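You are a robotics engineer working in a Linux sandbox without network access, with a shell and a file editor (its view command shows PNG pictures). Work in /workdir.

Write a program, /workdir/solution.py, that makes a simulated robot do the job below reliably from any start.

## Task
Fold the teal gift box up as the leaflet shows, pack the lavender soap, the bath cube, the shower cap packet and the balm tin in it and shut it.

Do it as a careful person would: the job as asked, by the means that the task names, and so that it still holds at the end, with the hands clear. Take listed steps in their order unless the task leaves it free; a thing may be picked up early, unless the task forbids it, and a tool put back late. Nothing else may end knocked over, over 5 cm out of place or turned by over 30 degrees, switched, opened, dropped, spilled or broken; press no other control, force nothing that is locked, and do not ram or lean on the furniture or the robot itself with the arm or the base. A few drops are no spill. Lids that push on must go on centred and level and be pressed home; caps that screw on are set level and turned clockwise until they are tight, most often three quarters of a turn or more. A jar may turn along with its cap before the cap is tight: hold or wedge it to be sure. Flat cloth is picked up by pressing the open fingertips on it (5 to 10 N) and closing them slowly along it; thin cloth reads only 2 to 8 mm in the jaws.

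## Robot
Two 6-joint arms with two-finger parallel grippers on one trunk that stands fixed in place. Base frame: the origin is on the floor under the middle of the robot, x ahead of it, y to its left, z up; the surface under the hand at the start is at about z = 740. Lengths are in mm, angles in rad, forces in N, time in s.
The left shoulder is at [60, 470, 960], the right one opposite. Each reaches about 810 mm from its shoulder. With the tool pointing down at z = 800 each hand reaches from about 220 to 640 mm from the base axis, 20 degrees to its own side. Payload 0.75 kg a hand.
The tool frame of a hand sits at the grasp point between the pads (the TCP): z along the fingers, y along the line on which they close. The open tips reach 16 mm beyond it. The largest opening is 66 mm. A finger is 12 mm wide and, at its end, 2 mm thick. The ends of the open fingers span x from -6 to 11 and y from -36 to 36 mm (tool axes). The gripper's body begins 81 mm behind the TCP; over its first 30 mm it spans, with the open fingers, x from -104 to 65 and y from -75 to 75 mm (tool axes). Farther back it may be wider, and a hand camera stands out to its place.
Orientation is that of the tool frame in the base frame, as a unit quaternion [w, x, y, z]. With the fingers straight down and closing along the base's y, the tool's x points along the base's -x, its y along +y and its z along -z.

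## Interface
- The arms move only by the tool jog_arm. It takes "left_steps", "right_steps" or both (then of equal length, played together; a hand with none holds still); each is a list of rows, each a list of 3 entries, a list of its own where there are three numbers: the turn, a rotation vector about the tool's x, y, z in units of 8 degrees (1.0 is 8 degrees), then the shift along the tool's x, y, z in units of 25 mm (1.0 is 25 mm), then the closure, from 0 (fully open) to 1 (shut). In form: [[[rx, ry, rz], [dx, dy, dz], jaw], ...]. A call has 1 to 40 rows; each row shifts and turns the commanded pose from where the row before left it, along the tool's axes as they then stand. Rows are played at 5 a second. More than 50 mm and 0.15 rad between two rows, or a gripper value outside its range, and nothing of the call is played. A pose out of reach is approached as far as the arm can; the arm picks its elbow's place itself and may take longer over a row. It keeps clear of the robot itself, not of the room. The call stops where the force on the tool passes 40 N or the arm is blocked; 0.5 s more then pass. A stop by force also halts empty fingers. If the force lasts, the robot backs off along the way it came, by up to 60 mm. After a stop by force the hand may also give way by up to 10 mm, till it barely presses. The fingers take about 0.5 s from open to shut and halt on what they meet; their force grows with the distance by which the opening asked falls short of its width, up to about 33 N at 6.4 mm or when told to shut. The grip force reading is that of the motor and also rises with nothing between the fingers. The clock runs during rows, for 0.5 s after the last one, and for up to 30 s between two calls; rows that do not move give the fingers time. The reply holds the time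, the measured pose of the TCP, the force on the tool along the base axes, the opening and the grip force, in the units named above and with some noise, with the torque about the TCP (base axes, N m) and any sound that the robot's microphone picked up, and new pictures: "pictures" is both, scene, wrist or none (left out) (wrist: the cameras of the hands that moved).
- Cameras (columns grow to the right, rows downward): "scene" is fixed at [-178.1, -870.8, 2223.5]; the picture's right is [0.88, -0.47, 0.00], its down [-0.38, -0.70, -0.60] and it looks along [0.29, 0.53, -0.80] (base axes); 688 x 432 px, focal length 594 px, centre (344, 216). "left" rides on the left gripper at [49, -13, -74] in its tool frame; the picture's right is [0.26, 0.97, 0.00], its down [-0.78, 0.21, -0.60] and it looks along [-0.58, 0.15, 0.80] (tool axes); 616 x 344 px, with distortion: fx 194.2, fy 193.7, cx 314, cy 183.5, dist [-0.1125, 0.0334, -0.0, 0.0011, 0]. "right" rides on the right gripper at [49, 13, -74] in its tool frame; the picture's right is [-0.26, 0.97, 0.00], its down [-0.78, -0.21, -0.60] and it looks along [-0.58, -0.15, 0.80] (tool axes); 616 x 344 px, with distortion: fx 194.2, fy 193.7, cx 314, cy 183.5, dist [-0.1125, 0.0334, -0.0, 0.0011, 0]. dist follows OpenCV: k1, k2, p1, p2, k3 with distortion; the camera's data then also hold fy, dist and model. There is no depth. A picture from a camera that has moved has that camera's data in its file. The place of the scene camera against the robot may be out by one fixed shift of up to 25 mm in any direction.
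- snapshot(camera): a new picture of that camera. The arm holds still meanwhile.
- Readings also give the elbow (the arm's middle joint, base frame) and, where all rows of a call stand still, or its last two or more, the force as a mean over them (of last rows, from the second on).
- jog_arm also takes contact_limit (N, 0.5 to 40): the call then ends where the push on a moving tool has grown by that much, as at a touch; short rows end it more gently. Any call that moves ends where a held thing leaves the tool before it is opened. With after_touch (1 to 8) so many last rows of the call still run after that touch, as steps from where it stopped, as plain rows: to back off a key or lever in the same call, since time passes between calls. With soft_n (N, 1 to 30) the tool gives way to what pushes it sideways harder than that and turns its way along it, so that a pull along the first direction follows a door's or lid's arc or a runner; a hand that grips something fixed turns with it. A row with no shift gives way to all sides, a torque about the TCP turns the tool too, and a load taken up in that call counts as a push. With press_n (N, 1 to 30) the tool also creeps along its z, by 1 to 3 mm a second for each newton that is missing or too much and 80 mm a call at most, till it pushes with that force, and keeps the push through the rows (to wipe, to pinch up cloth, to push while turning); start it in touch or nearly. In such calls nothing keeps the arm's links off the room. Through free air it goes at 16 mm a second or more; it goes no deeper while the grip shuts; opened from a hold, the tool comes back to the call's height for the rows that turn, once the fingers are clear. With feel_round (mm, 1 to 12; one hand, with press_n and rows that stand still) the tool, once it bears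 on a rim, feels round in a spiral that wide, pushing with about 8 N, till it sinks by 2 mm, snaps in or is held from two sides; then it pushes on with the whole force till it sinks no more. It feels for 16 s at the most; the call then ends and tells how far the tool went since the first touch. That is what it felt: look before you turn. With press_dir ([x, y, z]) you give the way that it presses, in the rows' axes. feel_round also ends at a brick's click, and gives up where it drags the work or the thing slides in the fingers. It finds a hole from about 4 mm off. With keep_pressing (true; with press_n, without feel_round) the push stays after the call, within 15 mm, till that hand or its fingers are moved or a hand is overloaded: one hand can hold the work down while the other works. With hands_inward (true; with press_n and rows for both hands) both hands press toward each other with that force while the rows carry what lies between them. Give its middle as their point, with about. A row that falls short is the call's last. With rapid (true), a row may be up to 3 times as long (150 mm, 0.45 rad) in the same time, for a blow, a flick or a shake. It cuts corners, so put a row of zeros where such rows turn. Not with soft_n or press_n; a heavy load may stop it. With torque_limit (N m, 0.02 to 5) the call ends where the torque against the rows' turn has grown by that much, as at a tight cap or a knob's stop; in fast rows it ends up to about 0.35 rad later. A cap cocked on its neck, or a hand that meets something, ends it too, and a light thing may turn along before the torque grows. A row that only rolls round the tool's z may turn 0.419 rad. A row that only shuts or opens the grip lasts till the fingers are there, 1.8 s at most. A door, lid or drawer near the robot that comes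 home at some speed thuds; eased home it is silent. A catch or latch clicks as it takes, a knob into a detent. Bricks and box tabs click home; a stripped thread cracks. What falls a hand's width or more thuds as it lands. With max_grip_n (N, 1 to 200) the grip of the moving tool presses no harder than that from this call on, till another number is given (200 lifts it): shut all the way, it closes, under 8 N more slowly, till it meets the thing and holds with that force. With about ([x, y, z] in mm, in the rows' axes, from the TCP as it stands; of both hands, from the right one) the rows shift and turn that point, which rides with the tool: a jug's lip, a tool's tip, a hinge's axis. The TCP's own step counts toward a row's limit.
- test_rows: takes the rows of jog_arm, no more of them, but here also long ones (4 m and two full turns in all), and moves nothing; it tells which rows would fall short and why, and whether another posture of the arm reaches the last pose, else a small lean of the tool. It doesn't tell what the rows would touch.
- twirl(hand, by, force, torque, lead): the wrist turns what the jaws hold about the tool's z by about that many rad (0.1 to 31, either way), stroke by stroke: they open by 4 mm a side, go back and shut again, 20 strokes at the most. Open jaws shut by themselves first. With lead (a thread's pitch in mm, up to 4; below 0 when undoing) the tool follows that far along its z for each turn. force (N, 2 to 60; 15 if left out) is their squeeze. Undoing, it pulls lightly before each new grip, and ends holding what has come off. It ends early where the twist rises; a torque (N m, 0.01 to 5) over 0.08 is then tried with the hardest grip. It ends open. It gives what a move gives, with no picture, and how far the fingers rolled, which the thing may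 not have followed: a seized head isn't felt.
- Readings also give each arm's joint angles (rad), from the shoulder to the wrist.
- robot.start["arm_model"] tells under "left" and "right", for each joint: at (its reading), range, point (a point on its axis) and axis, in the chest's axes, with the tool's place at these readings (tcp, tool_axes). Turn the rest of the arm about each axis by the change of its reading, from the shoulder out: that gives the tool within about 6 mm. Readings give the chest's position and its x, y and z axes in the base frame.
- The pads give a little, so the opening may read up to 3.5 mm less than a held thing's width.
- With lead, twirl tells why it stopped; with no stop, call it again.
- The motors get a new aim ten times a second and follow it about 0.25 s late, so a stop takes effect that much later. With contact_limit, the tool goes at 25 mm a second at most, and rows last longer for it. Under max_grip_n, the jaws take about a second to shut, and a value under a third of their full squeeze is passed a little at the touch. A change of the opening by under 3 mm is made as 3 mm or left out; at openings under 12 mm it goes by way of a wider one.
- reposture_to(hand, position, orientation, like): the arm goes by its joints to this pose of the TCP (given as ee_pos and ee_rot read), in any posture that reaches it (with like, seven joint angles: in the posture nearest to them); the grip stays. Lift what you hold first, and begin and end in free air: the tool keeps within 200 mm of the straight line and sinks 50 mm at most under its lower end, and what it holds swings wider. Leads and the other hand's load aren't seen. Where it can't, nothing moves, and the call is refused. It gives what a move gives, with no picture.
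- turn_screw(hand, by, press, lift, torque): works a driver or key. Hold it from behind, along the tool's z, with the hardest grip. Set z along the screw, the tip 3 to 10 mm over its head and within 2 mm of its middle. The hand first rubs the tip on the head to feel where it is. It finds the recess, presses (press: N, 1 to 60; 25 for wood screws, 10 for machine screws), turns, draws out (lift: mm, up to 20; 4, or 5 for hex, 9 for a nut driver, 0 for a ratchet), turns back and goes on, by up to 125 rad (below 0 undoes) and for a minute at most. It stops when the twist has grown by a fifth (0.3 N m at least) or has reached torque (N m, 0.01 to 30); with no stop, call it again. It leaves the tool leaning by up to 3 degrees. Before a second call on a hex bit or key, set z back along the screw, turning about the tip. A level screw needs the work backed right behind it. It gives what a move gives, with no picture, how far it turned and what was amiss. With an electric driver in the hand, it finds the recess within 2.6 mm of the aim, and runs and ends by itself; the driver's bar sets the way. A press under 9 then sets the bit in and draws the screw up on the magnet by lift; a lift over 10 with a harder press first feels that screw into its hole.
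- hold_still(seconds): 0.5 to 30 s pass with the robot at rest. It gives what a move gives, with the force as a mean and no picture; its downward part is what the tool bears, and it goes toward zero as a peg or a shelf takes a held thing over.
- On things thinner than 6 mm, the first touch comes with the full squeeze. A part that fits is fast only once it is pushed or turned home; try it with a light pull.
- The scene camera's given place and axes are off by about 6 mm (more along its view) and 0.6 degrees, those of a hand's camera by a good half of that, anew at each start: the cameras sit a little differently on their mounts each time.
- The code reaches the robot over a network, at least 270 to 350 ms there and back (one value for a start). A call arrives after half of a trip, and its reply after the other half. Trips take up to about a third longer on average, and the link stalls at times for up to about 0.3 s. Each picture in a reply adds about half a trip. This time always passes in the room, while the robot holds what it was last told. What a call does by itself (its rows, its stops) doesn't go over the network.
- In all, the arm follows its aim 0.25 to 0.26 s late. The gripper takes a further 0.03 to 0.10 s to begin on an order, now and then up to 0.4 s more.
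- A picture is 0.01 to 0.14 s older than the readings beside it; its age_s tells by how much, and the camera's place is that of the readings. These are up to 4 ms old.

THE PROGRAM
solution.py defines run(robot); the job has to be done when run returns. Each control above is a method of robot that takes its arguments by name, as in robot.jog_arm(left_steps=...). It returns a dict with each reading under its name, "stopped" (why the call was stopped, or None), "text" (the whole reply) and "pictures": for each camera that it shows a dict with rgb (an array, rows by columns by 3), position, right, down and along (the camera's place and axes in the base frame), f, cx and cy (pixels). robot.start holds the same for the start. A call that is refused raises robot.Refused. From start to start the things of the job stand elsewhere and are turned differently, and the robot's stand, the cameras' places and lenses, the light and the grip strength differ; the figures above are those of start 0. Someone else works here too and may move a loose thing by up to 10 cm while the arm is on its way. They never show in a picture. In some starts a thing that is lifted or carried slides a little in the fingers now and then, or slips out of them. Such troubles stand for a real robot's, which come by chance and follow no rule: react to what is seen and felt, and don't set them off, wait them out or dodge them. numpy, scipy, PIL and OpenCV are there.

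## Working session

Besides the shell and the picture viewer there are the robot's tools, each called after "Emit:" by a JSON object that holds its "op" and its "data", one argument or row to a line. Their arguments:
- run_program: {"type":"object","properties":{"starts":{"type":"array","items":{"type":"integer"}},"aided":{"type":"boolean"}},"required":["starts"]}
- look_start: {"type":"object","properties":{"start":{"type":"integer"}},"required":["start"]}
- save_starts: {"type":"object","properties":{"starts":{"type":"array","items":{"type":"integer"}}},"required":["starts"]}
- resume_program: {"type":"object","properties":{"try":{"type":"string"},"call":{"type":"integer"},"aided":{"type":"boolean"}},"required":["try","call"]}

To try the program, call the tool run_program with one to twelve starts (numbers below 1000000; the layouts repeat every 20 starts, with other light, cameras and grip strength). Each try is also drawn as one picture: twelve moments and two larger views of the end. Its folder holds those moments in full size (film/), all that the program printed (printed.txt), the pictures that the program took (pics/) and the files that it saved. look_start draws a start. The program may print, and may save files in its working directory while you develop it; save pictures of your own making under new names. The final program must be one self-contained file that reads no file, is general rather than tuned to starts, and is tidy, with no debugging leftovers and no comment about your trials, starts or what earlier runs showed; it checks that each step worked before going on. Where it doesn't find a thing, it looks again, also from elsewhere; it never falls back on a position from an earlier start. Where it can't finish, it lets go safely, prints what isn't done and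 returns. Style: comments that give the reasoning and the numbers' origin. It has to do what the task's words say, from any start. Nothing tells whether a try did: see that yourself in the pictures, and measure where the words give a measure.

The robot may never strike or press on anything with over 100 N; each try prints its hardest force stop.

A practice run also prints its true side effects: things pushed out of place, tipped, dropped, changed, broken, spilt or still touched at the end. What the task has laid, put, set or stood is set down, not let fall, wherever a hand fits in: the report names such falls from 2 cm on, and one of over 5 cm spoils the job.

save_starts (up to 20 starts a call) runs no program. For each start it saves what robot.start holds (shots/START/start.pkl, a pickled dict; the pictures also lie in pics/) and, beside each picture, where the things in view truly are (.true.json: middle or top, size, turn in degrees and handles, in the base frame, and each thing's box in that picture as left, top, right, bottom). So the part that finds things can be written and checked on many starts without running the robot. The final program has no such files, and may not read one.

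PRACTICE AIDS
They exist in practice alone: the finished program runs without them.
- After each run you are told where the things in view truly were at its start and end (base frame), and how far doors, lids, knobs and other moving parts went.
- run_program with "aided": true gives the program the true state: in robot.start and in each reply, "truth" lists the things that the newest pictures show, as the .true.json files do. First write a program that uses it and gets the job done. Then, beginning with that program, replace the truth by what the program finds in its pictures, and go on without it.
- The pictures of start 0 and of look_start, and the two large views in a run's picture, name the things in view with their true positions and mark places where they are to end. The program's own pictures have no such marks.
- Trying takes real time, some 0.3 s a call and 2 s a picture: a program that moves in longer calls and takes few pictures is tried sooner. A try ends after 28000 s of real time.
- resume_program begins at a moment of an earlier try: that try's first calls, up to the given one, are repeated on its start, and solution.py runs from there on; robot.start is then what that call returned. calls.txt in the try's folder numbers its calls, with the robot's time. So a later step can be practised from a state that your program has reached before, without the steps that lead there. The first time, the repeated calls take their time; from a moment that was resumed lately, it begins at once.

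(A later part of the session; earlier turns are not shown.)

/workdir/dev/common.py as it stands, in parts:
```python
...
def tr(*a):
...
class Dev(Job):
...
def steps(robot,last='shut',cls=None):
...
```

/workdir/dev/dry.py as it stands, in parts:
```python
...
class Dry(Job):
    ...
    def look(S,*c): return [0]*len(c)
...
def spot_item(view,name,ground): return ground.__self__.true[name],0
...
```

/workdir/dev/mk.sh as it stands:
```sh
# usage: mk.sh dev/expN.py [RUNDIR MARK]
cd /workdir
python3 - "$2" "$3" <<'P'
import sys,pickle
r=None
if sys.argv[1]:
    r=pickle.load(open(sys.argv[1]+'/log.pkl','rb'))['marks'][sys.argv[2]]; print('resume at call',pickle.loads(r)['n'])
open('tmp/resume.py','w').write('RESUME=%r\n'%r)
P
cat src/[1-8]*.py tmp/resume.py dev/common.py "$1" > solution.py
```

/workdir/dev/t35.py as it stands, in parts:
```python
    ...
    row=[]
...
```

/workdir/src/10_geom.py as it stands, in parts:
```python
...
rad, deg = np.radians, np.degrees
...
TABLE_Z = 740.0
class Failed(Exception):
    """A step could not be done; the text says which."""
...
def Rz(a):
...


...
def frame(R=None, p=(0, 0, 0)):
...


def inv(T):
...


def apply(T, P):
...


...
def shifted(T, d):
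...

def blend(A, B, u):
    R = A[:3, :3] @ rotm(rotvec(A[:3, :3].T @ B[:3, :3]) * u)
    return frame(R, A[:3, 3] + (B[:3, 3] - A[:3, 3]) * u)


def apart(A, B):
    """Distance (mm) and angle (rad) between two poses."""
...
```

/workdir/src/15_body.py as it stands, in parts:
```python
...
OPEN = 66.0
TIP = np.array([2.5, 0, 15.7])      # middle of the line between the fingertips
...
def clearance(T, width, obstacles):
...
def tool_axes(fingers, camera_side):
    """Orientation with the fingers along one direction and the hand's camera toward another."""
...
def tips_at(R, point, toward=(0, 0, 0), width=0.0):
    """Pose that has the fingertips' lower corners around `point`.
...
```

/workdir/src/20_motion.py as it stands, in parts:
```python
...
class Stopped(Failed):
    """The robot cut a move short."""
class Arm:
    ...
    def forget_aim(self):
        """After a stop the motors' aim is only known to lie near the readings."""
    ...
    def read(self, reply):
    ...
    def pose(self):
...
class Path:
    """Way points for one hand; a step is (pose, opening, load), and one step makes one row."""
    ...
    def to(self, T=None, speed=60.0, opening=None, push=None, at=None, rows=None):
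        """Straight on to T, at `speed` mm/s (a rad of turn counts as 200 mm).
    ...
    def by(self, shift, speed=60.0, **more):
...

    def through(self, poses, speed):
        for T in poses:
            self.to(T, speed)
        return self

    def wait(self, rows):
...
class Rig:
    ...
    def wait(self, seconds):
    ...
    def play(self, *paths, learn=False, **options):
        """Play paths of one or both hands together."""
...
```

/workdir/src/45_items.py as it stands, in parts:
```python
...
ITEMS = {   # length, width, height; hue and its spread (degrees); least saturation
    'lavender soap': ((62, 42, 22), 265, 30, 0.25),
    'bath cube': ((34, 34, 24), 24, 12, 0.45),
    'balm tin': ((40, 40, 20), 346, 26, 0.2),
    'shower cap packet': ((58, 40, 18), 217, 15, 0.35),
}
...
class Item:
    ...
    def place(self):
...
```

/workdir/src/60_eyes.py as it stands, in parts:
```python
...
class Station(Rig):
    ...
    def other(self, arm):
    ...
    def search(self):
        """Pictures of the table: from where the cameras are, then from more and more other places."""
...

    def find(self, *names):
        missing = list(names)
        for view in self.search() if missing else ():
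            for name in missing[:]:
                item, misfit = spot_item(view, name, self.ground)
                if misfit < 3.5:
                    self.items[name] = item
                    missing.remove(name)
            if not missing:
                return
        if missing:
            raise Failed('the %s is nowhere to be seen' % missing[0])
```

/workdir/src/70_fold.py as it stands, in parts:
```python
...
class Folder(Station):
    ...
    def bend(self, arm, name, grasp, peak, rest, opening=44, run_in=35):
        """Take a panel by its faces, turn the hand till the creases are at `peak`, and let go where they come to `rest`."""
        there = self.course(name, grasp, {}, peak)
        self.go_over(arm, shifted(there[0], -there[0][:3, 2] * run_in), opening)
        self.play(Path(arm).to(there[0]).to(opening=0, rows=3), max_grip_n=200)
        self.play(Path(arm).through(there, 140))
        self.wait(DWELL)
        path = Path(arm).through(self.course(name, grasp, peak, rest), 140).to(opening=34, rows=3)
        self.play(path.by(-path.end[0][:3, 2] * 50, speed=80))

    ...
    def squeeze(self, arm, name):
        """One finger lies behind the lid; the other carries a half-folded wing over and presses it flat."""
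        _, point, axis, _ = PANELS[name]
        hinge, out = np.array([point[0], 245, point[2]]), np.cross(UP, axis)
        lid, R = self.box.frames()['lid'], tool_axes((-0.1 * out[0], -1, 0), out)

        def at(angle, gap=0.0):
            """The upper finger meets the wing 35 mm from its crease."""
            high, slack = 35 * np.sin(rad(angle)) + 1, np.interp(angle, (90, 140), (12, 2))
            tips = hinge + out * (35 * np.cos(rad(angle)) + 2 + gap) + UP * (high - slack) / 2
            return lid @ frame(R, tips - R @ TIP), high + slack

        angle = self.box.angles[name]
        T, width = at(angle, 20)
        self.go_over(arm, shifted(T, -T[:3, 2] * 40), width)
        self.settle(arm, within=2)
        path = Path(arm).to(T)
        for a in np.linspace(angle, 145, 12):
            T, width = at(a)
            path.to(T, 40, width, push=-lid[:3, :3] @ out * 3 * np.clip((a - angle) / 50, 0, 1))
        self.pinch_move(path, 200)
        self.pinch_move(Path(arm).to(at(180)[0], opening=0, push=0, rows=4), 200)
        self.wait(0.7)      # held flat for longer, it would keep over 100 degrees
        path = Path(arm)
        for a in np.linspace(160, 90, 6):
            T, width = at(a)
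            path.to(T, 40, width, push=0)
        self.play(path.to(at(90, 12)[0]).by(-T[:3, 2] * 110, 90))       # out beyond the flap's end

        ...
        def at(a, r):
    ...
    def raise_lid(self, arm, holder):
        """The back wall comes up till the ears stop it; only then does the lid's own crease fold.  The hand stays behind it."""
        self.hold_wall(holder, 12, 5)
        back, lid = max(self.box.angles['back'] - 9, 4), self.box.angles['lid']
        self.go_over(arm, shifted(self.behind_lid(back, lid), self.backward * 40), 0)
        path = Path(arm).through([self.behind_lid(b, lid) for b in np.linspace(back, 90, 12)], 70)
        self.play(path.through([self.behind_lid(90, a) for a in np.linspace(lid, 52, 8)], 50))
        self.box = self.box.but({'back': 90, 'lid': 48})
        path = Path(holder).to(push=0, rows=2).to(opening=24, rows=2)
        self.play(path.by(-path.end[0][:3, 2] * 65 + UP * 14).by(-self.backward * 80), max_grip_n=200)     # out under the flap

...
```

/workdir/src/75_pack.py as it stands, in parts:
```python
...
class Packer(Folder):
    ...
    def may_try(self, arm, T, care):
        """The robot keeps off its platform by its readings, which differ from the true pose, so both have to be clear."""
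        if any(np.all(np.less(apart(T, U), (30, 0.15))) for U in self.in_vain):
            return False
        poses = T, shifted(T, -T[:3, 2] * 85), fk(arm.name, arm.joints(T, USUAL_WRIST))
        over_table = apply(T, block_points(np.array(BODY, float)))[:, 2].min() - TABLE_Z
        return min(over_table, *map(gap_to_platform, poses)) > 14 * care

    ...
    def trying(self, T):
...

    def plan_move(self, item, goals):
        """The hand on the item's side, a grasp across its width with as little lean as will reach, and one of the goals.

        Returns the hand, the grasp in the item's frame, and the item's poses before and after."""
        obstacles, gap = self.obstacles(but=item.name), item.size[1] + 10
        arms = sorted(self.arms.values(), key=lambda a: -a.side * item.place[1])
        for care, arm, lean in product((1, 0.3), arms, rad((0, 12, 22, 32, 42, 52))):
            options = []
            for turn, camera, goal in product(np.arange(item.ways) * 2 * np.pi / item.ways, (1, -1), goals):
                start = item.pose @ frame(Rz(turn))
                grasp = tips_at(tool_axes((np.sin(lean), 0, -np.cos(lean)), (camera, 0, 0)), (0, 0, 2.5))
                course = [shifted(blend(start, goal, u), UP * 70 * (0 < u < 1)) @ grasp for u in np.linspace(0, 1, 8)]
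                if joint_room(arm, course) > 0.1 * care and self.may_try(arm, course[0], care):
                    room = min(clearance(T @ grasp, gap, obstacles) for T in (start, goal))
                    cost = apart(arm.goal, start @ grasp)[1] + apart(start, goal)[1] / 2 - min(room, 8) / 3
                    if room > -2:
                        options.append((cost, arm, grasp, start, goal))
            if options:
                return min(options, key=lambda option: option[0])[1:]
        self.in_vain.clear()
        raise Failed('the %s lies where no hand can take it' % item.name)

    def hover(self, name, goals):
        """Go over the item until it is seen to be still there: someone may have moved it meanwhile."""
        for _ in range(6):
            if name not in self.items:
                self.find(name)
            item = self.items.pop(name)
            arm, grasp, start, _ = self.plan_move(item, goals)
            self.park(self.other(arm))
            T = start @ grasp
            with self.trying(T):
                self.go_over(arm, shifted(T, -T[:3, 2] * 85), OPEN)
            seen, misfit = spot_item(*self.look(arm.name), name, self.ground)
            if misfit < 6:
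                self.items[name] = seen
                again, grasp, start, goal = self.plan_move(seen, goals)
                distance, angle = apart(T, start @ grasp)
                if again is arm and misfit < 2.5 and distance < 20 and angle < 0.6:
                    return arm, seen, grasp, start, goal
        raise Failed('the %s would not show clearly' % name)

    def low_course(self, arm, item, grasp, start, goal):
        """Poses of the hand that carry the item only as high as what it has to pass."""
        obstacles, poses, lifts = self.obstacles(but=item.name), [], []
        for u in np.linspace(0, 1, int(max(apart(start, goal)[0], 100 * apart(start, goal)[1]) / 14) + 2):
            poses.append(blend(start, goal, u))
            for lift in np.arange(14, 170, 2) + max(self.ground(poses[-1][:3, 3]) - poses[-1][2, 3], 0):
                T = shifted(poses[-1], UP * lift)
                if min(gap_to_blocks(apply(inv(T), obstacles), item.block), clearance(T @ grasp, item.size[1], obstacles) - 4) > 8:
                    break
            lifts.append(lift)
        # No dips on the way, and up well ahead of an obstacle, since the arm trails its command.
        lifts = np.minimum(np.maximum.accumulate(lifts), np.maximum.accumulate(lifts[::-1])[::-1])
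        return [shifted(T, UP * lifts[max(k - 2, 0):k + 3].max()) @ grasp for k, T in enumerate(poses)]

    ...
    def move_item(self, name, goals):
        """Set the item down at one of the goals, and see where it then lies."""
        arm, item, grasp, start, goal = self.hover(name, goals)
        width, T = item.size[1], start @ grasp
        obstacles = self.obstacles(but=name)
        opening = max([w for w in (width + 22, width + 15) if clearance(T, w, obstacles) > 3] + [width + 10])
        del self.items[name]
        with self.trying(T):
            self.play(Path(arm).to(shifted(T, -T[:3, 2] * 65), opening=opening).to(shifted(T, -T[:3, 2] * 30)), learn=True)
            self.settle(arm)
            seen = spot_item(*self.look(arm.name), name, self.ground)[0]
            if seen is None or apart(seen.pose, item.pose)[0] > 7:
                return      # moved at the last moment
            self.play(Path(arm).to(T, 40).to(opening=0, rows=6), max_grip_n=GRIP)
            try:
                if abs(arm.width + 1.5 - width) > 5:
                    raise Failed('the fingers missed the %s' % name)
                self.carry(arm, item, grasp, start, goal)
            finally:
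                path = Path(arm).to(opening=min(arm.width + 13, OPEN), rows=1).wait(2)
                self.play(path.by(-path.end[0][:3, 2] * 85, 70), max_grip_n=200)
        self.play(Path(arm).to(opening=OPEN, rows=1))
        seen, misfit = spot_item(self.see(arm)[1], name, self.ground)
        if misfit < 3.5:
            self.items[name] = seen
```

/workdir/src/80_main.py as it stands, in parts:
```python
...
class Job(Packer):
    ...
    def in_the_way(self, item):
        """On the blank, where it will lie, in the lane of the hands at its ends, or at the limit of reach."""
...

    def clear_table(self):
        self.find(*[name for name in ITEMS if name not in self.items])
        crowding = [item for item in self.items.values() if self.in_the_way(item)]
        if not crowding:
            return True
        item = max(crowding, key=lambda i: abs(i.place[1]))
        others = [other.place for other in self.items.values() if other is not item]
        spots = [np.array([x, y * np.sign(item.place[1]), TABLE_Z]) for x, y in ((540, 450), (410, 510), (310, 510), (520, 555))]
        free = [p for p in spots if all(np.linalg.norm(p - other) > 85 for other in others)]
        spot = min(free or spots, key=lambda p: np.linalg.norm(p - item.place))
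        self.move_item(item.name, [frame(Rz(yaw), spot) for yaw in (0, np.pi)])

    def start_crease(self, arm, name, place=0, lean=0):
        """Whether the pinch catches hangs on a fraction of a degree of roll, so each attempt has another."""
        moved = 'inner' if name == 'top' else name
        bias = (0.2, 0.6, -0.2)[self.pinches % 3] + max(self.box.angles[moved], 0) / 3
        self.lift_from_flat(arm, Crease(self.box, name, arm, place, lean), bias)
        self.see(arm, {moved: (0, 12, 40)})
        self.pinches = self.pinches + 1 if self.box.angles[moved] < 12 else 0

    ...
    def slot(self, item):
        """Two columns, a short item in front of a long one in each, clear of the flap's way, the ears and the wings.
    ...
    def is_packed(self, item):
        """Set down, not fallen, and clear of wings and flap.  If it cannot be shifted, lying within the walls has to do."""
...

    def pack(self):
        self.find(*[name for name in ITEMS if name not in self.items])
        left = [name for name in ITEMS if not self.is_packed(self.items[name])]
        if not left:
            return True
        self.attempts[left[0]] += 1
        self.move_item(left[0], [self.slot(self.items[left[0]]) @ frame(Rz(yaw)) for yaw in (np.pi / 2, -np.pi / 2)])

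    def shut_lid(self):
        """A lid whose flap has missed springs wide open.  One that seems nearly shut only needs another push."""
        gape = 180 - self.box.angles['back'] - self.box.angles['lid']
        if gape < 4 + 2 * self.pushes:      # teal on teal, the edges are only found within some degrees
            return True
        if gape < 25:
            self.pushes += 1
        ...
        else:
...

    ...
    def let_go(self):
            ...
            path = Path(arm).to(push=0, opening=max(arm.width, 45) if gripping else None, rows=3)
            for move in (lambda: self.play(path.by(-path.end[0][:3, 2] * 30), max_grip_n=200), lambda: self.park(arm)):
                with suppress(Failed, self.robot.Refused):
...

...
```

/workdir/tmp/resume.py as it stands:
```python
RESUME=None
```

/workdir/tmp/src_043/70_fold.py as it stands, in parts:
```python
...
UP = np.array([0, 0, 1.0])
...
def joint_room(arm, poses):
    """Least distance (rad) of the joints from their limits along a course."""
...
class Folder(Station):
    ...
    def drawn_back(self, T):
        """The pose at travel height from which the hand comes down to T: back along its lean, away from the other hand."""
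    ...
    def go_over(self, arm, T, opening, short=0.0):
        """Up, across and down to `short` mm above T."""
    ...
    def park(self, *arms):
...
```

View /workdir/tmp/v.png

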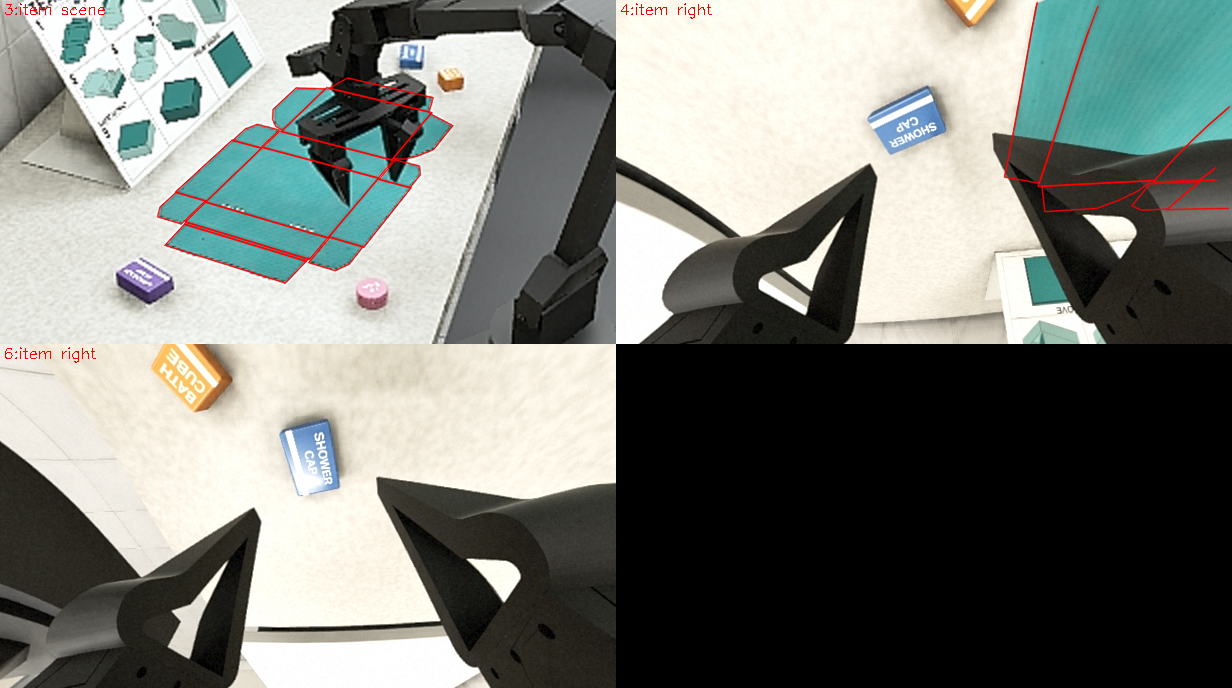

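```bash
cd /workdir; python3 - <<'EOF'
p='src/75_pack.py'; s=open(p).read()
old=s[s.index("    def plan_move("):s.index("    def low_course(")]
new='''    def plan_move(self, item, goals):
        """The hand on the item's side, a grasp across its width with as little lean as will reach, and one of the goals.

        If need be the margins shrink, and at last the open jaws go over it askew.
        Returns the hand, the grasp in the item's frame, and the item's poses before and after."""
        obstacles, gap = self.obstacles(but=item.name), item.size[1] + 10
        arms = sorted(self.arms.values(), key=lambda a: -a.side * item.place[1])
        for (care, skew), arm, lean in product(((1, 0), (0.3, 0), (0.3, 15), (0.3, -15)), arms, rad((0, 12, 22, 32, 42, 52))):
            options = []
            for turn, camera, goal in product(np.arange(0, 360, 360 / item.ways), (1, -1), goals):
                start = item.pose @ frame(Rz(rad(turn + skew)))
                grasp = tips_at(tool_axes((np.sin(lean), 0, -np.cos(lean)), (camera, 0, 0)), (0, 0, 2.5))
                course = [shifted(blend(start, goal, u), UP * 70 * (0 < u < 1)) @ grasp for u in np.linspace(0, 1, 8)]
                before, after = (self.drawn_back(backed(T, 85)) for T in (course[0], course[-1]))
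                if joint_room(arm, [before, *course, after]) > 0.1 * care and self.may_try(arm, course[0], care):
                    room = min(clearance(T @ grasp, gap, obstacles) for T in (start, goal))
                    cost = apart(arm.goal, start @ grasp)[1] + apart(start, goal)[1] / 2 - min(room, 8) / 3
                    if room > -2:
                        options.append((cost, arm, grasp, start, goal))
            if options:
                return min(options, key=lambda option: option[0])[1:]
        self.in_vain.clear()
        raise Failed('the %s lies where no hand can take it' % item.name)

    def hover(self, name, goals):
        """Go over the item until it is seen to be still there: someone may have moved it meanwhile."""
        for _ in range(6):
            if name not in self.items:
                self.find(name)
            item = self.items.pop(name)
            arm, grasp, start, _ = self.plan_move(item, goals)
            self.park(self.other(arm))
            T = start @ grasp
            with self.trying(T):
                self.go_over(arm, backed(T, 85), OPEN)
            seen, misfit = spot_item(*self.look(arm.name), name, self.ground)
            if misfit < 6:
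                self.items[name] = seen
                again, grasp, start, goal = self.plan_move(seen, goals)
                # Where glare spoils the outline, it has to agree closely with the look before.
                limits = (20, 0.6) if misfit < 2.5 else (4, 0.1)
                if again is arm and np.all(np.less(apart(T, start @ grasp), limits)):
                    return arm, seen, grasp, start, goal
        raise Failed('the %s would not show clearly' % name)

'''
s=s.replace(old,new)
s=s.replace("poses = T, shifted(T, -T[:3, 2] * 85), fk","poses = T, backed(T, 85), fk")
s=s.replace("Path(arm).to(shifted(T, -T[:3, 2] * 65), opening=opening).to(shifted(T, -T[:3, 2] * 30))","Path(arm).to(backed(T, 65), opening=opening).to(backed(T, 30))")
s=s.replace("""            seen = spot_item(*self.look(arm.name), name, self.ground)[0]
            if seen is None or apart(seen.pose, item.pose)[0] > 7:""","""            seen, misfit = spot_item(*self.look(arm.name), name, self.ground)
            if seen is None or apart(seen.pose, item.pose)[0] > 6 + 3 * min(misfit, 4):""")
s=s.replace("abs(arm.width + 1.5 - width) > 5","abs(arm.width + 1.5 - width) > 8")
s=s.replace("""                path = Path(arm).to(opening=min(arm.width + 13, OPEN), rows=1).wait(2)
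                self.play(path.by(-path.end[0][:3, 2] * 85, 70), max_grip_n=200)""","""                self.play(Path(arm).to(opening=min(arm.width + 13, OPEN), rows=1).wait(2).back(85, 70), max_grip_n=200)""")
open(p,'w').write(s)
p='src/10_geom.py'; s=open(p).read()
s=s.replace('''def blend(A, B, u):''','''def backed(T, distance):
    """A hand's pose, drawn back along its fingers."""
    return shifted(T, -T[:3, 2] * distance)


def blend(A, B, u):''')
open(p,'w').write(s)
p='src/20_motion.py'; s=open(p).read()
s=s.replace('''    def through(self, poses, speed):''','''    def back(self, distance, speed=60.0):
        return self.to(backed(self.end[0], distance), speed)

    def through(self, poses, speed):''')
open(p,'w').write(s)
p='src/70_fold.py'; s=open(p).read()
s=s.replace("shifted(there[0], -there[0][:3, 2] * run_in)","backed(there[0], run_in)")
s=s.replace("""        path = Path(arm).through(self.course(name, grasp, peak, rest), 140).to(opening=34, rows=3)
        self.play(path.by(-path.end[0][:3, 2] * 50, speed=80))""","""        self.play(Path(arm).through(self.course(name, grasp, peak, rest), 140).to(opening=34, rows=3).back(50, 80))""")
s=s.replace("shifted(T, -T[:3, 2] * 40), width)","backed(T, 40), width)")
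s=s.replace("path.to(at(90, 12)[0]).by(-T[:3, 2] * 110, 90))","path.to(at(90, 12)[0]).back(110, 90))")
s=s.replace("""        path = Path(holder).to(push=0, rows=2).to(opening=24, rows=2)
        self.play(path.by(-path.end[0][:3, 2] * 65 + UP * 14).by(-self.backward * 80), max_grip_n=200)     # out under the flap""","""        path = Path(holder).to(push=0, rows=2).to(opening=24, rows=2).to(shifted(backed(holder.goal, 65), UP * 14))
        self.play(path.by(-self.backward * 80), max_grip_n=200)     # out under the flap""")
open(p,'w').write(s)
p='src/80_main.py'; s=open(p).read()
s=s.replace("self.play(path.by(-path.end[0][:3, 2] * 30), max_grip_n=200)","self.play(path.back(30), max_grip_n=200)")
open(p,'w').write(s)
EOF
grep -n "\[:3, 2\] \*" src/*; sh dev/dall.sh | cut -c1-90; python3 dev/t35.py 3 -1
```

```text
src/10_geom.py:76:    return shifted(T, -T[:3, 2] * distance)
src/10_geom.py:173:             (0.12, W + T[:3, 2] * 45, 4), (0.85, W + T[:3, 2] * 105 - T[:3, 0] * 25, 5)]
0 704s cap0/13 cub0/13 soa0/63 cub12/120 tin0/63 cap0/119 | 
1 754s cap0/13 cub0/13 tin0/13 soa0/63 cub12/118 tin0/63 cap0/120 | plat 14 shut/raise_lid
2 712s cap0/13 tin0/13 soa0/63 cub12/120 tin0/63 cap0/120 | q4 150 inner/bend
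3 729s cap0/13 cub0/13 soa0/63 cub12/119 tin0/63 cap0/120 | leaf -6 wingF/bend | joint 44 
4 771s cap0/13 soa0/13 tin0/13 cub32/15 soa0/63 cub12/119 tin0/63 cap0/120 | joint 37 pack
5 779s tin0/13 cub0/13 soa0/13 cap0/13 soa0/63 cub22/120 tin0/63 cap0/119 | q4 164 inner/b
6 740s cub0/13 tin0/13 cap42/38 soa0/63 cub12/119 tin0/63 cap0/118 | joint 45 pack/carry |
7 737s tin0/13 cap0/13 soa0/120 cub0/63 tin12/120 cap0/63 | leaf -10 wingF/bend | q4 172 i
8 737s cub0/13 cap32/35 soa0/63 cub22/121 tin0/63 cap0/119 | joint 41 clear/move_item | q4
9 757s cub0/13 soa0/13 tin0/13 soa0/66 cub12/118 tin0/63 cap0/118 | plat 12 shut/raise_lid
10 768s cap0/13 cub0/13 tin0/13 soa0/13 soa0/63 cub22/119 tin0/63 cap0/119 | 
11 730s tin0/13 cap0/13 soa0/63 cub22/95 tin0/63 cap0/119 | 
12 781s cub12/13 tin0/13 soa0/13 cap0/34 soa0/63 cub12/119 tin0/63 cap0/118 | joint 49 pac
13 773s cap0/13 tin0/13 cub0/13 soa0/13 soa0/63 cub22/120 tin0/63 cap0/120 | plat 13 shut/
14 737s cub0/13 tin0/31 soa12/63 cub22/120 tin0/63 cap0/119 | leaf -6 wingF/bend | reach 8
15 722s soa0/13 soa0/63 cub22/109 tin0/63 cap0/108 | 
16 761s cub0/13 soa0/13 cap0/13 soa0/63 cub12/120 tin0/63 cap0/120 | leaf -4 wingF/bend | 
17 748s cap0/13 cub0/13 soa0/13 soa0/63 cub22/120 tin0/63 cap0/119 | leaf -6 wingF/bend
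18 734s cub12/13 cap22/34 soa0/63 cub22/119 tin0/63 cap0/119 | leaf -14 wingF/bend | q4 12
19 756s cub0/27 soa0/13 tin0/13 soa0/63 cub22/119 tin0/63 cap0/118 | leaf -2 wingF/bend | 
shower cap packet [394.3  57.6] {'left': array([ 0.8,  0.3, -0.3, -2.7,  1. ,  1.9]), 'right': array([ 0.6,  0.6, -0.3, -2.2,  1.2, -1.2])}
150 200:0/0 230:1/1 260:0/0 300:2/2 360:3/3 450:4/2 550:5/5 620:4/0 680:3/0 740:0/0
220 200:0/0 230:0/1 260:3/2 300:3/1 360:3/0 450:3/0 550:5/5 620:5/4 680:4/0 740:1/0
290 200:1/0 230:3/3 260:5/5 300:5/5 360:5/5 450:5/5 550:5/5 620:5/5 680:4/0 740:2/0
360 200:1/0 230:3/3 260:5/5 300:5/5 360:5/5 450:5/5 550:5/5 620:5/5 680:4/3 740:3/0
430 200:1/0 230:3/3 260:5/5 300:5/5 360:5/5 450:5/5 550:5/5 620:5/5 680:5/4 740:3/0
500 200:1/0 230:3/3 260:5/5 300:5/5 360:5/5 450:5/5 550:5/5 620:5/5 680:5/4 740:3/0
570 200:1/0 230:3/3 260:5/5 300:5/5 360:5/5 450:5/5 550:5/5 620:5/5 680:5/3 740:3/0
630 200:1/0 230:3/3 260:5/5 300:5/5 360:5/5 450:5/5 550:5/5 620:5/5 680:4/1 740:3/0
```

```bash
cd /workdir; python3 - <<'EOF'
p='src/80_main.py'; s=open(p).read()
old=s[s.index("    def clear_table(self):"):s.index("    def start_crease(")]
new='''    def set_aside(self, item):
        others = [other.place for other in self.items.values() if other is not item]
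        spots = [np.array([x, y * np.sign(item.place[1]), TABLE_Z]) for x, y in ((540, 450), (410, 510), (310, 510), (520, 555))]
        free = [p for p in spots if all(np.linalg.norm(p - other) > 85 for other in others)]
        spot = min(free or spots, key=lambda p: np.linalg.norm(p - item.place))
        self.move_item(item.name, [frame(Rz(yaw), spot) for yaw in (0, np.pi)])

    def clear_table(self):
        self.find_missing()
        crowding = [item for item in self.items.values() if self.in_the_way(item)]
        if not crowding:
            return True
        self.set_aside(max(crowding, key=lambda item: abs(item.place[1])))

'''
s=s.replace(old,new)
old=s[s.index("    def pack(self):"):s.index("    def shut_lid(")]
new='''    def pack(self):
        self.find_missing()
        item = next((self.items[name] for name in ITEMS if not self.is_packed(self.items[name])), None)
        if item is None:
            return True
        self.attempts[item.name] += 1
        goals = [self.slot(item) @ frame(Rz(yaw)) for yaw in (np.pi / 2, -np.pi / 2)]
        try:
            self.plan_move(item, goals)
        except Failed:
            return self.set_aside(item)     # no one grasp suits both where it lies and its slot
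        self.move_item(item.name, goals)

'''
s=s.replace(old,new)
open(p,'w').write(s)
p='src/60_eyes.py'; s=open(p).read()
old=s[s.index("    def find(self, *names):"):]
new='''    def find_missing(self):
        """Look for the items whose place is not known."""
        pictures = self.search()
        while missing := [name for name in ITEMS if name not in self.items]:
            view = next(pictures, None)
            if view is None:
                raise Failed('the %s is nowhere to be seen' % missing[0])
            for name in missing:
                item, misfit = spot_item(view, name, self.ground)
                if misfit < 3.5:
                    self.items[name] = item
'''
s=s.replace(old,new); open(p,'w').write(s)
p='src/75_pack.py'; s=open(p).read()
s=s.replace("""            if name not in self.items:
                self.find(name)
""","""            self.find_missing()
""")
open(p,'w').write(s)
EOF
python3 --version; cat > dev/e62.py <<'EOF'
SLIP={'bath cube':0.72,'shower cap packet':0.60,'balm tin':0.68}
class E(Dev):
    def low_course(S,arm,item,grasp,start,goal):
        c=Dev.low_course(S,arm,item,grasp,start,goal)
        if item.name in SLIP:
            S.play(Path(arm).through(c[:int(len(c)*SLIP.pop(item.name))],80).to(opening=66,rows=1).wait(3))
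            S.play(Path(arm).to(opening=0,rows=1)); tr('   DROP',item.name,apply(inv(S.box.pose),arm.pose[:3,3]))
            arm.goal=arm.pose; arm.forget_aim(); raise Stopped('left the tool')
        return c
def run(robot): steps(robot,'shut',E)
EOF
sh dev/mk.sh dev/e62.py runs/061_start343 flap
```

```text
Python 3.13.15
resume at call 409
```

Emit:
{"op": "resume_program", "data": {
  "try": "061_start343",
  "call": 409,
  "aided": true
}}

```text
start 343: the program ran to its end; ended at 2059 s after 232 calls; force stops 0; side effects: none; picture: runs/062_start343/film.png
truly, at the start (base frame, mm): teal gift box middle [407.0, 37.0, 741.0], turned 168.0 degrees; lavender soap middle [514.0, 405.0, 751.0], turned -35.0 degrees; teal gift box inside top [407.0, 36.0, 742.0], turned 168.0 degrees; bath cube middle [409.0, -344.0, 752.0], turned 161.0 degrees; shower cap packet middle [492.0, -357.0, 749.0], turned 148.0 degrees; balm tin middle [382.0, 521.0, 750.0], turned -134.0 degrees; teal gift box lid middle [363.0, -166.0, 741.0], turned to 0.0 degrees (shut 90.0, open 0.0); teal gift box right front ear middle [311.0, 167.0, 741.0], turned to -0.0 degrees (shut 90.0, open 0.0); teal gift box inner wall middle [442.0, 196.0, 741.0], turned to -0.0 degrees (shut 90.0, open 0.0); teal gift box wall top middle [436.0, 168.0, 741.0], turned to -0.0 degrees (shut 90.0, open 0.0); teal gift box right lid wing middle [252.0, -145.0, 741.0], turned to 0.0 degrees (shut 90.0, open 0.0); teal gift box back wall middle [385.0, -66.0, 741.0], turned to -0.0 degrees (shut 90.0, open 0.0); teal gift box front wall middle [430.0, 141.0, 741.0], turned to -0.0 degrees (shut 90.0, open 0.0); teal gift box right back ear middle [266.0, -39.0, 741.0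], turned to 0.0 degrees (shut 90.0, open 0.0); teal gift box lid flap middle [342.0, -261.0, 741.0], turned to 0.0 degrees (shut 90.0, open 0.0); teal gift box left lid wing middle [472.0, -193.0, 741.0], turned to 0.0 degrees (shut 90.0, open 0.0)
truly, at the end (base frame, mm): teal gift box wall top middle [386.0, 138.0, 793.0], turned to 82.9 degrees (shut 90.0, open 0.0); teal gift box front wall middle [385.0, 141.0, 767.0], turned to 89.5 degrees (shut 90.0, open 0.0); teal gift box lid flap middle [386.0, 132.0, 776.0], turned to 89.2 degrees (shut 90.0, open 0.0); teal gift box right lid wing middle [304.0, 51.0, 775.0], turned to 98.8 degrees (shut 90.0, open 0.0); teal gift box lid middle [393.0, 56.0, 795.0], turned to 90.4 degrees (shut 90.0, open 0.0); teal gift box right side middle [297.0, 52.0, 767.0], turned to 89.2 degrees (shut 90.0, open 0.0); teal gift box left side middle [489.0, 70.0, 767.0], turned to 89.2 degrees (shut 90.0, open 0.0); teal gift box back wall middle [400.0, -19.0, 767.0], turned to 87.8 degrees (shut 90.0, open 0.0)
truly, parts that move: teal gift box lid turns from 90 (shut) to 0 (open) degrees: 0 at the start, -4.7 to 90.4 on the way, 90.4 at the end; teal gift box right front ear turns from 90 (shut) to 0 (open) degrees: -0 at the start, -21.3 to 147.7 on the way, 89.6 at the end; teal gift box inner wall turns from 90 (shut) to 0 (open) degrees: -0 at the start, -0 to 134.7 on the way, 96.2 at the end; teal gift box wall top turns from 90 (shut) to 0 (open) degrees: -0 at the start, -0.3 to 88.1 on the way, 82.9 at the end; teal gift box right lid wing turns from 90 (shut) to 0 (open) degrees: 0 at the start, 0 to 172 on the way, 98.8 at the end; teal gift box back wall turns from 90 (shut) to 0 (open) degrees: -0 at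 the start, -2.2 to 90.5 on the way, 87.8 at the end; teal gift box front wall turns from 90 (shut) to 0 (open) degrees: -0 at the start, -0.2 to 90.5 on the way, 89.5 at the end; teal gift box right back ear turns from 90 (shut) to 0 (open) degrees: 0 at the start, -21.2 to 155.9 on the way, 91.3 at the end
The bath cube has slipped out of the fingers.
Trying again: left the tool
The shower cap packet has slipped out of the fingers.
Trying again: the fingers missed the shower cap packet
Trying again: the shower cap packet lies where no hand can take it
Trying again: the shower cap packet lies where no hand can take it
done
```

```bash
cd /workdir; cat runs/062_start343/trace.txt | cut -c1-160; cat runs/062_start343/printed.txt
```

```text
   #0 spot soap left [506. 409. 740.] m0.6  err [-7.7  3.9] 1
   #1 spot soap left [506. 409. 740.] m0.6  err [-7.5  3.8] 1
[429]#2 v4 391,63,177 !off [-3.3  0.7] tilt 0 
   #3 spot soap left [422.  32. 742.] m0.7  err [-3.7  2.5] 1
   #4 spot cube right [ 410. -510.  740.] m1.0  err [2.7 1.4] 1
   #5 spot cube right [ 409. -509.  740.] m0.7  err [2.4 1.8] 1
   DROP bath cube [  9.7 147.7  79.2]
[446]#6 v2 390,63,177 !off [-4.1  1.1] tilt 0 
   #7 spot cube right [372. -83. 742.] m1.2  err [-1.5  1.7] 1
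   #8 spot soap scene [424.  30. 742.] m1.1  err [-1.7  0.1] 0
   #9 spot tin scene [371. 524. 740.] m0.8  err [-10.7   2.8] 12
   #10 spot cap left
   #11 spot cap right
   #12 spot cap left
   #13 spot cap right [ 542. -450.  740.] m1.2  err [2.4 4.4] 4
   #14 spot cube right [372. -83. 742.] m0.8  err [-2.   2.1] 1
   #15 spot cube right [372. -83. 742.] m0.6  err [-2.   2.2] -1
[471]#16 v2 390,63,177 !off [-3.9  1.2] tilt 0 
   #17 spot cube right [357. 100. 742.] m1.0  err [-4.4  5.7] 4
   #18 spot tin left [373. 524. 740.] m0.3  err [-8.9  2.7] 13
   #19 spot tin left [373. 524. 740.] m0.2  err [-8.9  3. ] -10
   DROP balm tin [  -9.7 -174.7   34. ]
   MISHAP 484
[497]#20 v3 390,63,177 !off [-4.1  0.9] tilt 0 
   #21 spot tin scene [413. 240. 740.] m1.0  err [-7.1  3.4] -2
   #22 spot tin left [414. 239. 740.] m0.4  err [-6.5  2.2] 5
   #23 spot tin left [414. 240. 740.] m0.4  err [-6.2  2.7] -4
[511]#24 v2 390,63,177 !off [-3.6  0.8] tilt 0 
   #25 spot tin left [428.  92. 742.] m0.7  err [-3.9  1.9] 12
   #26 spot cap right [ 542. -450.  740.] m0.6  err [2.  4.1] 1
   #27 spot cap right [ 542. -450.  740.] m0.5  err [2.1 4.3] 1
   DROP shower cap packet [-58.1 227.6  74.3]
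[529]#28 v2 390,63,177 !off [-3.7  0.5] tilt 0 
   #29 spot cap right [ 433. -172.  743.] m0.8  err [-0.8  2.7] 1
   #30 spot soap scene [424.  30. 742.] m1.2  err [-0.7  1. ] 1
   #31 spot cube scene [355.  97. 742.] m1.7  err [-5.5  2.7] -1
   #32 spot tin scene [429.  90. 742.] m1.0  err [-2.6 -0.4] 2
   #33 spot cap right [ 434. -172.  743.] m0.7  err [-0.3  3. ] -0
   #34 spot cap right [ 428. -173.  743.] m0.7  err [-0.7  3. ] 0
   MISHAP 543
[553]#35 v3 400,70,171 !off [-4.1  3.8] tilt 0 
   #36 spot cap left [ 412. -172.  743.] m1.2  err [-2.1  2.2] -0
   MISHAP 556
[568]#37 v3 400,70,171 !off [-4.1  3.7] tilt 0 
   #38 spot cap left [ 412. -172.  743.] m1.5  err [-2.5  2. ] -0
   MISHAP 571
[583]#39 v3 400,67,171 !off [-3.6  0.9] tilt 0 
   #40 spot cap left [ 412. -171.  743.] m1.4  err [-1.9  2.6] -1
   #41 spot cap right [ 413. -171.  743.] m0.8  err [-1.2  2.8] 1
   #42 spot cap right [ 412. -171.  743.] m0.7  err [-1.6  2.5] 1
[601]#43 v2 400,69,172 !off [-3.6  3.2] tilt 0 
   #44 spot cap right [360.  39. 742.] m0.8  err [-4.5  3. ] 1
== mark pack call 602 t 1907.6
[611]#45 v3 390,58,180 !off [-5.1  2.4] tilt 0 
[623]#46 v3 389,61,-174 !off [-4.7  2.5] tilt 0 lid:49 back:91 flap:80 wing-:99(!93)
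[638]#47 v2 387,66,-173 !off [-5.7  5.2] tilt 0 lid:89 back:90 flap:88 wing-:99(!93)
== mark shut call 639 t 2059.2
The bath cube has slipped out of the fingers.
Trying again: left the tool
The shower cap packet has slipped out of the fingers.
Trying again: the fingers missed the shower cap packet
Trying again: the shower cap packet lies where no hand can take it
Trying again: the shower cap packet lies where no hand can take it
done
```

```bash
cd /workdir; cat > dev/e63.py <<'EOF'
SLIP={'lavender soap':0,'bath cube':30,'balm tin':60}; HIGH={}
class E(Dev):
    def low_course(S,arm,item,grasp,start,goal):
        c=Dev.low_course(S,arm,item,grasp,start,goal)
        if item.name in SLIP:
            HIGH[item.name]=SLIP.pop(item.name)
            S.play(Path(arm).through(c[:-1],80).to(shifted(goal,UP*65)@grasp).wait(3).to(opening=item.size[1]+14,rows=1).wait(3))
            S.play(Path(arm).to(opening=0,rows=1)); tr('   DROP',item.name,apply(inv(S.box.pose),arm.pose[:3,3]))
            arm.goal=arm.pose; arm.forget_aim(); raise Stopped('left the tool')
        if item.name in HIGH:
            c=[shifted(T,UP*HIGH[item.name]) for T in c]; tr('   again',item.name,[round(apply(T,TIP)[2]-744) for T in c])
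        return c
def run(robot): steps(robot,'shut',E)
EOF
sh dev/mk.sh dev/e63.py runs/061_start343 flap
```

```text
resume at call 409
```

Emit:
{"op": "resume_program", "data": {
  "try": "061_start343",
  "call": 409,
  "aided": true
}}

```text
start 343: the program ran to its end; ended at 1908 s after 173 calls; force stops 0; side effects: gift soap was dropped, not set down; gift balm was dropped, not set down; lavender soap was let fall 6 cm into its place; balm tin was let fall 6 cm into its place; picture: runs/063_start343/film.png
truly, at the start (base frame, mm): teal gift box middle [407.0, 37.0, 741.0], turned 168.0 degrees; lavender soap middle [514.0, 405.0, 751.0], turned -35.0 degrees; teal gift box inside top [407.0, 36.0, 742.0], turned 168.0 degrees; bath cube middle [409.0, -344.0, 752.0], turned 161.0 degrees; shower cap packet middle [492.0, -357.0, 749.0], turned 148.0 degrees; balm tin middle [382.0, 521.0, 750.0], turned -134.0 degrees; teal gift box lid middle [363.0, -166.0, 741.0], turned to 0.0 degrees (shut 90.0, open 0.0); teal gift box right front ear middle [311.0, 167.0, 741.0], turned to -0.0 degrees (shut 90.0, open 0.0); teal gift box inner wall middle [442.0, 196.0, 741.0], turned to -0.0 degrees (shut 90.0, open 0.0); teal gift box wall top middle [436.0, 168.0, 741.0], turned to -0.0 degrees (shut 90.0, open 0.0); teal gift box right lid wing middle [252.0, -145.0, 741.0], turned to 0.0 degrees (shut 90.0, open 0.0); teal gift box back wall middle [385.0, -66.0, 741.0], turned to -0.0 degrees (shut 90.0, open 0.0); teal gift box front wall middle [430.0, 141.0, 741.0], turned to -0.0 degrees (shut 90.0, open 0.0); teal gift box right back ear middle [266.0, -39.0, 741.0], turned to 0.0 degrees (shut 90.0, open 0.0); teal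 gift box lid flap middle [342.0, -261.0, 741.0], turned to 0.0 degrees (shut 90.0, open 0.0); teal gift box left lid wing middle [472.0, -193.0, 741.0], turned to 0.0 degrees (shut 90.0, open 0.0)
truly, at the end (base frame, mm): teal gift box wall top middle [390.0, 142.0, 793.0], turned to 84.5 degrees (shut 90.0, open 0.0); teal gift box lid flap middle [391.0, 135.0, 777.0], turned to 89.4 degrees (shut 90.0, open 0.0); teal gift box front wall middle [390.0, 144.0, 767.0], turned to 89.5 degrees (shut 90.0, open 0.0); teal gift box inner wall middle [390.0, 139.0, 768.0], turned to 94.7 degrees (shut 90.0, open 0.0); teal gift box right lid wing middle [304.0, 60.0, 776.0], turned to 98.8 degrees (shut 90.0, open 0.0); teal gift box right side middle [297.0, 61.0, 767.0], turned to 89.2 degrees (shut 90.0, open 0.0); teal gift box lid middle [393.0, 59.0, 796.0], turned to 90.1 degrees (shut 90.0, open 0.0); teal gift box left side middle [489.0, 67.0, 767.0], turned to 89.2 degrees (shut 90.0, open 0.0); teal gift box back wall middle [396.0, -16.0, 767.0], turned to 87.7 degrees (shut 90.0, open 0.0)
truly, parts that move: teal gift box lid turns from 90 (shut) to 0 (open) degrees: 0 at the start, -1.1 to 90.1 on the way, 90.1 at the end; teal gift box right front ear turns from 90 (shut) to 0 (open) degrees: -0 at the start, -0 to 89.6 on the way, 89.6 at the end; teal gift box inner wall turns from 90 (shut) to 0 (open) degrees: -0 at the start, -0 to 94.7 on the way, 94.7 at the end; teal gift box wall top turns from 90 (shut) to 0 (open) degrees: -0 at the start, -0 to 86.1 on the way, 84.5 at the end; teal gift box right lid wing turns from 90 (shut) to 0 (open) degrees: 0 at the start, 0 to 98.9 on the way, 98.8 at the end; teal gift box back wall turns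 from 90 (shut) to 0 (open) degrees: -0 at the start, -0 to 90.5 on the way, 87.7 at the end; teal gift box front wall turns from 90 (shut) to 0 (open) degrees: -0 at the start, -0 to 89.5 on the way, 89.5 at the end; teal gift box right back ear turns from 90 (shut) to 0 (open) degrees: 0 at the start, 0 to 92.4 on the way, 91.3 at the end
The lavender soap has slipped out of the fingers.
The bath cube has slipped out of the fingers.
The balm tin has slipped out of the fingers.
done
```

```bash
cd /workdir; cat runs/063_start343/trace.txt | cut -c1-160
```

```text
   #0 spot soap left [506. 409. 740.] m0.6  err [-7.6  4. ] 1
   #1 spot soap left [506. 409. 740.] m0.5  err [-7.6  3.7] 1
   DROP lavender soap [-34.   31.   88.1]
[426]#2 v2 391,64,176 !off [-3.   2.3] tilt 0 
   #3 spot soap left [421.  33. 742.] m0.8  err [-2.9  2.8] 2
   #4 spot cube scene [ 407. -504.  740.] m2.4  err [0.3 7.2] -7
   #5 spot tin scene [372. 524. 740.] m0.6  err [-10.2   2.9] 11
   #6 spot cap scene [ 539. -446.  740.] m3.5  err [-0.5  7.9] -4
   #7 spot cap left [ 541. -443.  740.] m2.3  err [ 1.1 10.9] -5
   #8 spot soap left [421.  33. 742.] m0.7  err [-3.1  2.7] 2
   #9 spot soap left [421.  33. 742.] m0.8  err [-3.1  2.8] 2
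   again lavender soap [14, 14]
[452]#10 v4 390,65,177 !off [-3.8  2.6] tilt 0 
   #11 spot soap left [425.  32. 742.] m0.6  err [-3.3  2.5] 2
   #12 spot cube right [ 409. -509.  740.] m0.6  err [2.3 2. ] 1
   #13 spot cube right [ 409. -509.  740.] m0.6  err [2.5 1.7] -1
   DROP bath cube [ 35.4 -30.5  85.5]
[469]#14 v2 392,66,177 !off [-1.6  3.9] tilt 0 
   #15 spot cube right [358. 101. 742.] m0.8  err [-4.3  4.1] 2
   #16 spot soap scene [427.  30. 742.] m1.3  err [-0.7 -0.2] 2
   #17 spot tin scene [371. 524. 740.] m0.8  err [-10.6   2.8] 12
   #18 spot cap left
   #19 spot cap right
   #20 spot cap left
   #21 spot cap right [ 542. -450.  740.] m1.2  err [2.2 4.2] 4
   #22 spot cube left [358. 101. 742.] m0.6  err [-4.3  3.5] 2
   #23 spot cube left [358. 100. 742.] m0.5  err [-4.4  3.2] 1
   again bath cube [44, 44, 44, 44, 44, 44, 44]
[491]#24 v2 391,63,177 
   #25 spot cube left [429.  98. 742.] m0.6  err [-4.1  3.9] 1
   #26 spot tin left [374. 524. 740.] m0.6  err [-8.2  3. ] -12
   #27 spot tin left [373. 524. 740.] m0.4  err [-9.   2.7] 10
   DROP balm tin [ 36.1 -31.8  84.5]
[508]#28 v2 392,63,177 
   #29 spot tin left [357.  98. 742.] m0.3  err [-5.   3.1] -5
   #30 spot cap scene [ 539. -446.  740.] m3.6  err [-0.5  8. ] -4
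   #31 spot soap left [424.  35. 742.] m2.2  err [-3.7  4.7] -1
   #32 spot cube left [429.  99. 742.] m0.7  err [-4.2  4.7] 2
   #33 spot cap left
   #34 spot cap right
   #35 spot cap left
   #36 spot cap right [ 542. -450.  740.] m1.3  err [2.1 4.3] 3
   #37 spot tin left [358.  97. 742.] m0.6  err [-4.4  1.6] -12
   #38 spot tin left [357.  97. 742.] m0.6  err [-4.7  2.2] -7
   again balm tin [74, 74]
[532]#39 v2 392,63,176 
   #40 spot tin left [356.  97. 742.] m0.5  err [-4.1  2.2] -8
   #41 spot cap right [ 542. -450.  740.] m0.6  err [2.4 4.2] 1
   #42 spot cap right [ 542. -450.  740.] m0.5  err [2.2 4.4] 1
[547]#43 v2 390,63,176 !off [-3.9  0.9] tilt 0 
   #44 spot cap right [356.  36. 742.] m0.5  err [-4.1  2.1] 0
== mark pack call 548 t 1765.1
[560]#45 v3 389,64,-177 !off [-4.3  3.2] tilt 0 lid:51 back:90 flap:80
[577]#46 v3 389,68,-177 !off [-4.5  4.4] tilt 0 lid:89 back:88 flap:88
== mark shut call 578 t 1902.2
```

```bash
cd /workdir; cat > dev/e64.py <<'EOF'
SLIP={'lavender soap':0,'balm tin':60}
class E(Dev):
    def low_course(S,arm,item,grasp,start,goal):
        c=Dev.low_course(S,arm,item,grasp,start,goal)
        if item.name in SLIP:
            SLIP.pop(item.name)
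            S.play(Path(arm).through(c[:-1],80).to(shifted(goal,UP*65)@grasp).wait(3).to(opening=item.size[1]+14,rows=1).wait(3))
            S.play(Path(arm).to(opening=0,rows=1)); tr('   DROP',item.name,apply(inv(S.box.pose),arm.pose[:3,3]))
            arm.goal=arm.pose; arm.forget_aim(); raise Stopped('left the tool')
        return c
    def pack(S):
        S.find_missing()
        if S.fallen: return S.set_aside(S.items[min(S.fallen)])
        return Dev.pack(S)
def run(robot): steps(robot,'pack',E)
EOF
sh dev/mk.sh dev/e64.py runs/061_start343 flap
```

```text
resume at call 409
```

Emit:
{"op": "resume_program", "data": {
  "try": "061_start343",
  "call": 409,
  "aided": true
}}

```text
start 343: the program ran to its end; ended at 1811 s after 143 calls; force stops 0; side effects: gift soap was dropped, not set down; gift balm was dropped, not set down; lavender soap was let fall 6 cm into its place; balm tin was let fall 5 cm into its place; picture: runs/064_start343/film.png
truly, at the start (base frame, mm): teal gift box middle [407.0, 37.0, 741.0], turned 168.0 degrees; lavender soap middle [514.0, 405.0, 751.0], turned -35.0 degrees; teal gift box inside top [407.0, 36.0, 742.0], turned 168.0 degrees; bath cube middle [409.0, -344.0, 752.0], turned 161.0 degrees; shower cap packet middle [492.0, -357.0, 749.0], turned 148.0 degrees; balm tin middle [382.0, 521.0, 750.0], turned -134.0 degrees; teal gift box lid middle [363.0, -166.0, 741.0], turned to 0.0 degrees (shut 90.0, open 0.0); teal gift box right front ear middle [311.0, 167.0, 741.0], turned to -0.0 degrees (shut 90.0, open 0.0); teal gift box inner wall middle [442.0, 196.0, 741.0], turned to -0.0 degrees (shut 90.0, open 0.0); teal gift box wall top middle [436.0, 168.0, 741.0], turned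 to -0.0 degrees (shut 90.0, open 0.0); teal gift box right lid wing middle [252.0, -145.0, 741.0], turned to 0.0 degrees (shut 90.0, open 0.0); teal gift box back wall middle [385.0, -66.0, 741.0], turned to -0.0 degrees (shut 90.0, open 0.0); teal gift box front wall middle [430.0, 141.0, 741.0], turned to -0.0 degrees (shut 90.0, open 0.0); teal gift box right back ear middle [266.0, -39.0, 741.0], turned to 0.0 degrees (shut 90.0, open 0.0); teal gift box lid flap middle [342.0, -261.0, 741.0], turned to 0.0 degrees (shut 90.0, open 0.0); teal gift box left lid wing middle [472.0, -193.0, 741.0], turned to 0.0 degrees (shut 90.0, open 0.0)
truly, at the end (base frame, mm): teal gift box middle [392.0, 62.0, 741.0], turned 176.0 degrees; lavender soap middle [425.0, 32.0, 753.0], turned 85.0 degrees; teal gift box inside top [392.0, 61.0, 742.0], turned 176.0 degrees; bath cube middle [360.0, 98.0, 754.0], turned 86.0 degrees; shower cap packet middle [357.0, 35.0, 751.0], turned -94.0 degrees; balm tin middle [431.0, 90.0, 752.0], turned -54.0 degrees; teal gift box right back ear middle [318.0, -9.0, 767.0], turned to 92.3 degrees (shut 90.0, open 0.0); teal gift box right side middle [295.0, 69.0, 767.0], turned to 89.1 degrees (shut 90.0, open 0.0); teal gift box wall top middle [397.0, 140.0, 793.0], turned to 85.9 degrees (shut 90.0, open 0.0); teal gift box back wall middle [385.0, -42.0, 748.0], turned to 16.1 degrees (shut 90.0, open 0.0); teal gift box inner wall middle [397.0, 137.0, 768.0], turned to 93.2 degrees (shut 90.0, open 0.0); teal gift box right front ear middle [330.0, 144.0, 767.0], turned to 89.6 degrees (shut 90.0, open 0.0); teal gift box left back ear middle [455.0, -18.0, 767.0], turned to 91.7 degrees (shut 90.0, open 0.0); teal gift box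 front wall middle [397.0, 142.0, 767.0], turned to 89.5 degrees (shut 90.0, open 0.0); teal gift box left side middle [488.0, 56.0, 767.0], turned to 89.1 degrees (shut 90.0, open 0.0); teal gift box right lid wing middle [289.0, -133.0, 795.0], turned to 98.9 degrees (shut 90.0, open 0.0)
truly, parts that move: teal gift box lid turns from 90 (shut) to 0 (open) degrees: 0 at the start, -1.5 to 0 on the way, -1.5 at the end; teal gift box right front ear turns from 90 (shut) to 0 (open) degrees: -0 at the start, -0 to 89.6 on the way, 89.6 at the end; teal gift box inner wall turns from 90 (shut) to 0 (open) degrees: -0 at the start, -0 to 93.2 on the way, 93.2 at the end; teal gift box wall top turns from 90 (shut) to 0 (open) degrees: -0 at the start, -0 to 86 on the way, 85.9 at the end; teal gift box right lid wing turns from 90 (shut) to 0 (open) degrees: 0 at the start, 0 to 98.9 on the way, 98.9 at the end; teal gift box back wall turns from 90 (shut) to 0 (open) degrees: -0 at the start, -0 to 18.1 on the way, 16.1 at the end; teal gift box front wall turns from 90 (shut) to 0 (open) degrees: -0 at the start, -0 to 89.5 on the way, 89.5 at the end; teal gift box right back ear turns from 90 (shut) to 0 (open) degrees: 0 at the start, 0 to 92.4 on the way, 92.3 at the end
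The lavender soap has slipped out of the fingers.
The balm tin has slipped out of the fingers.
```

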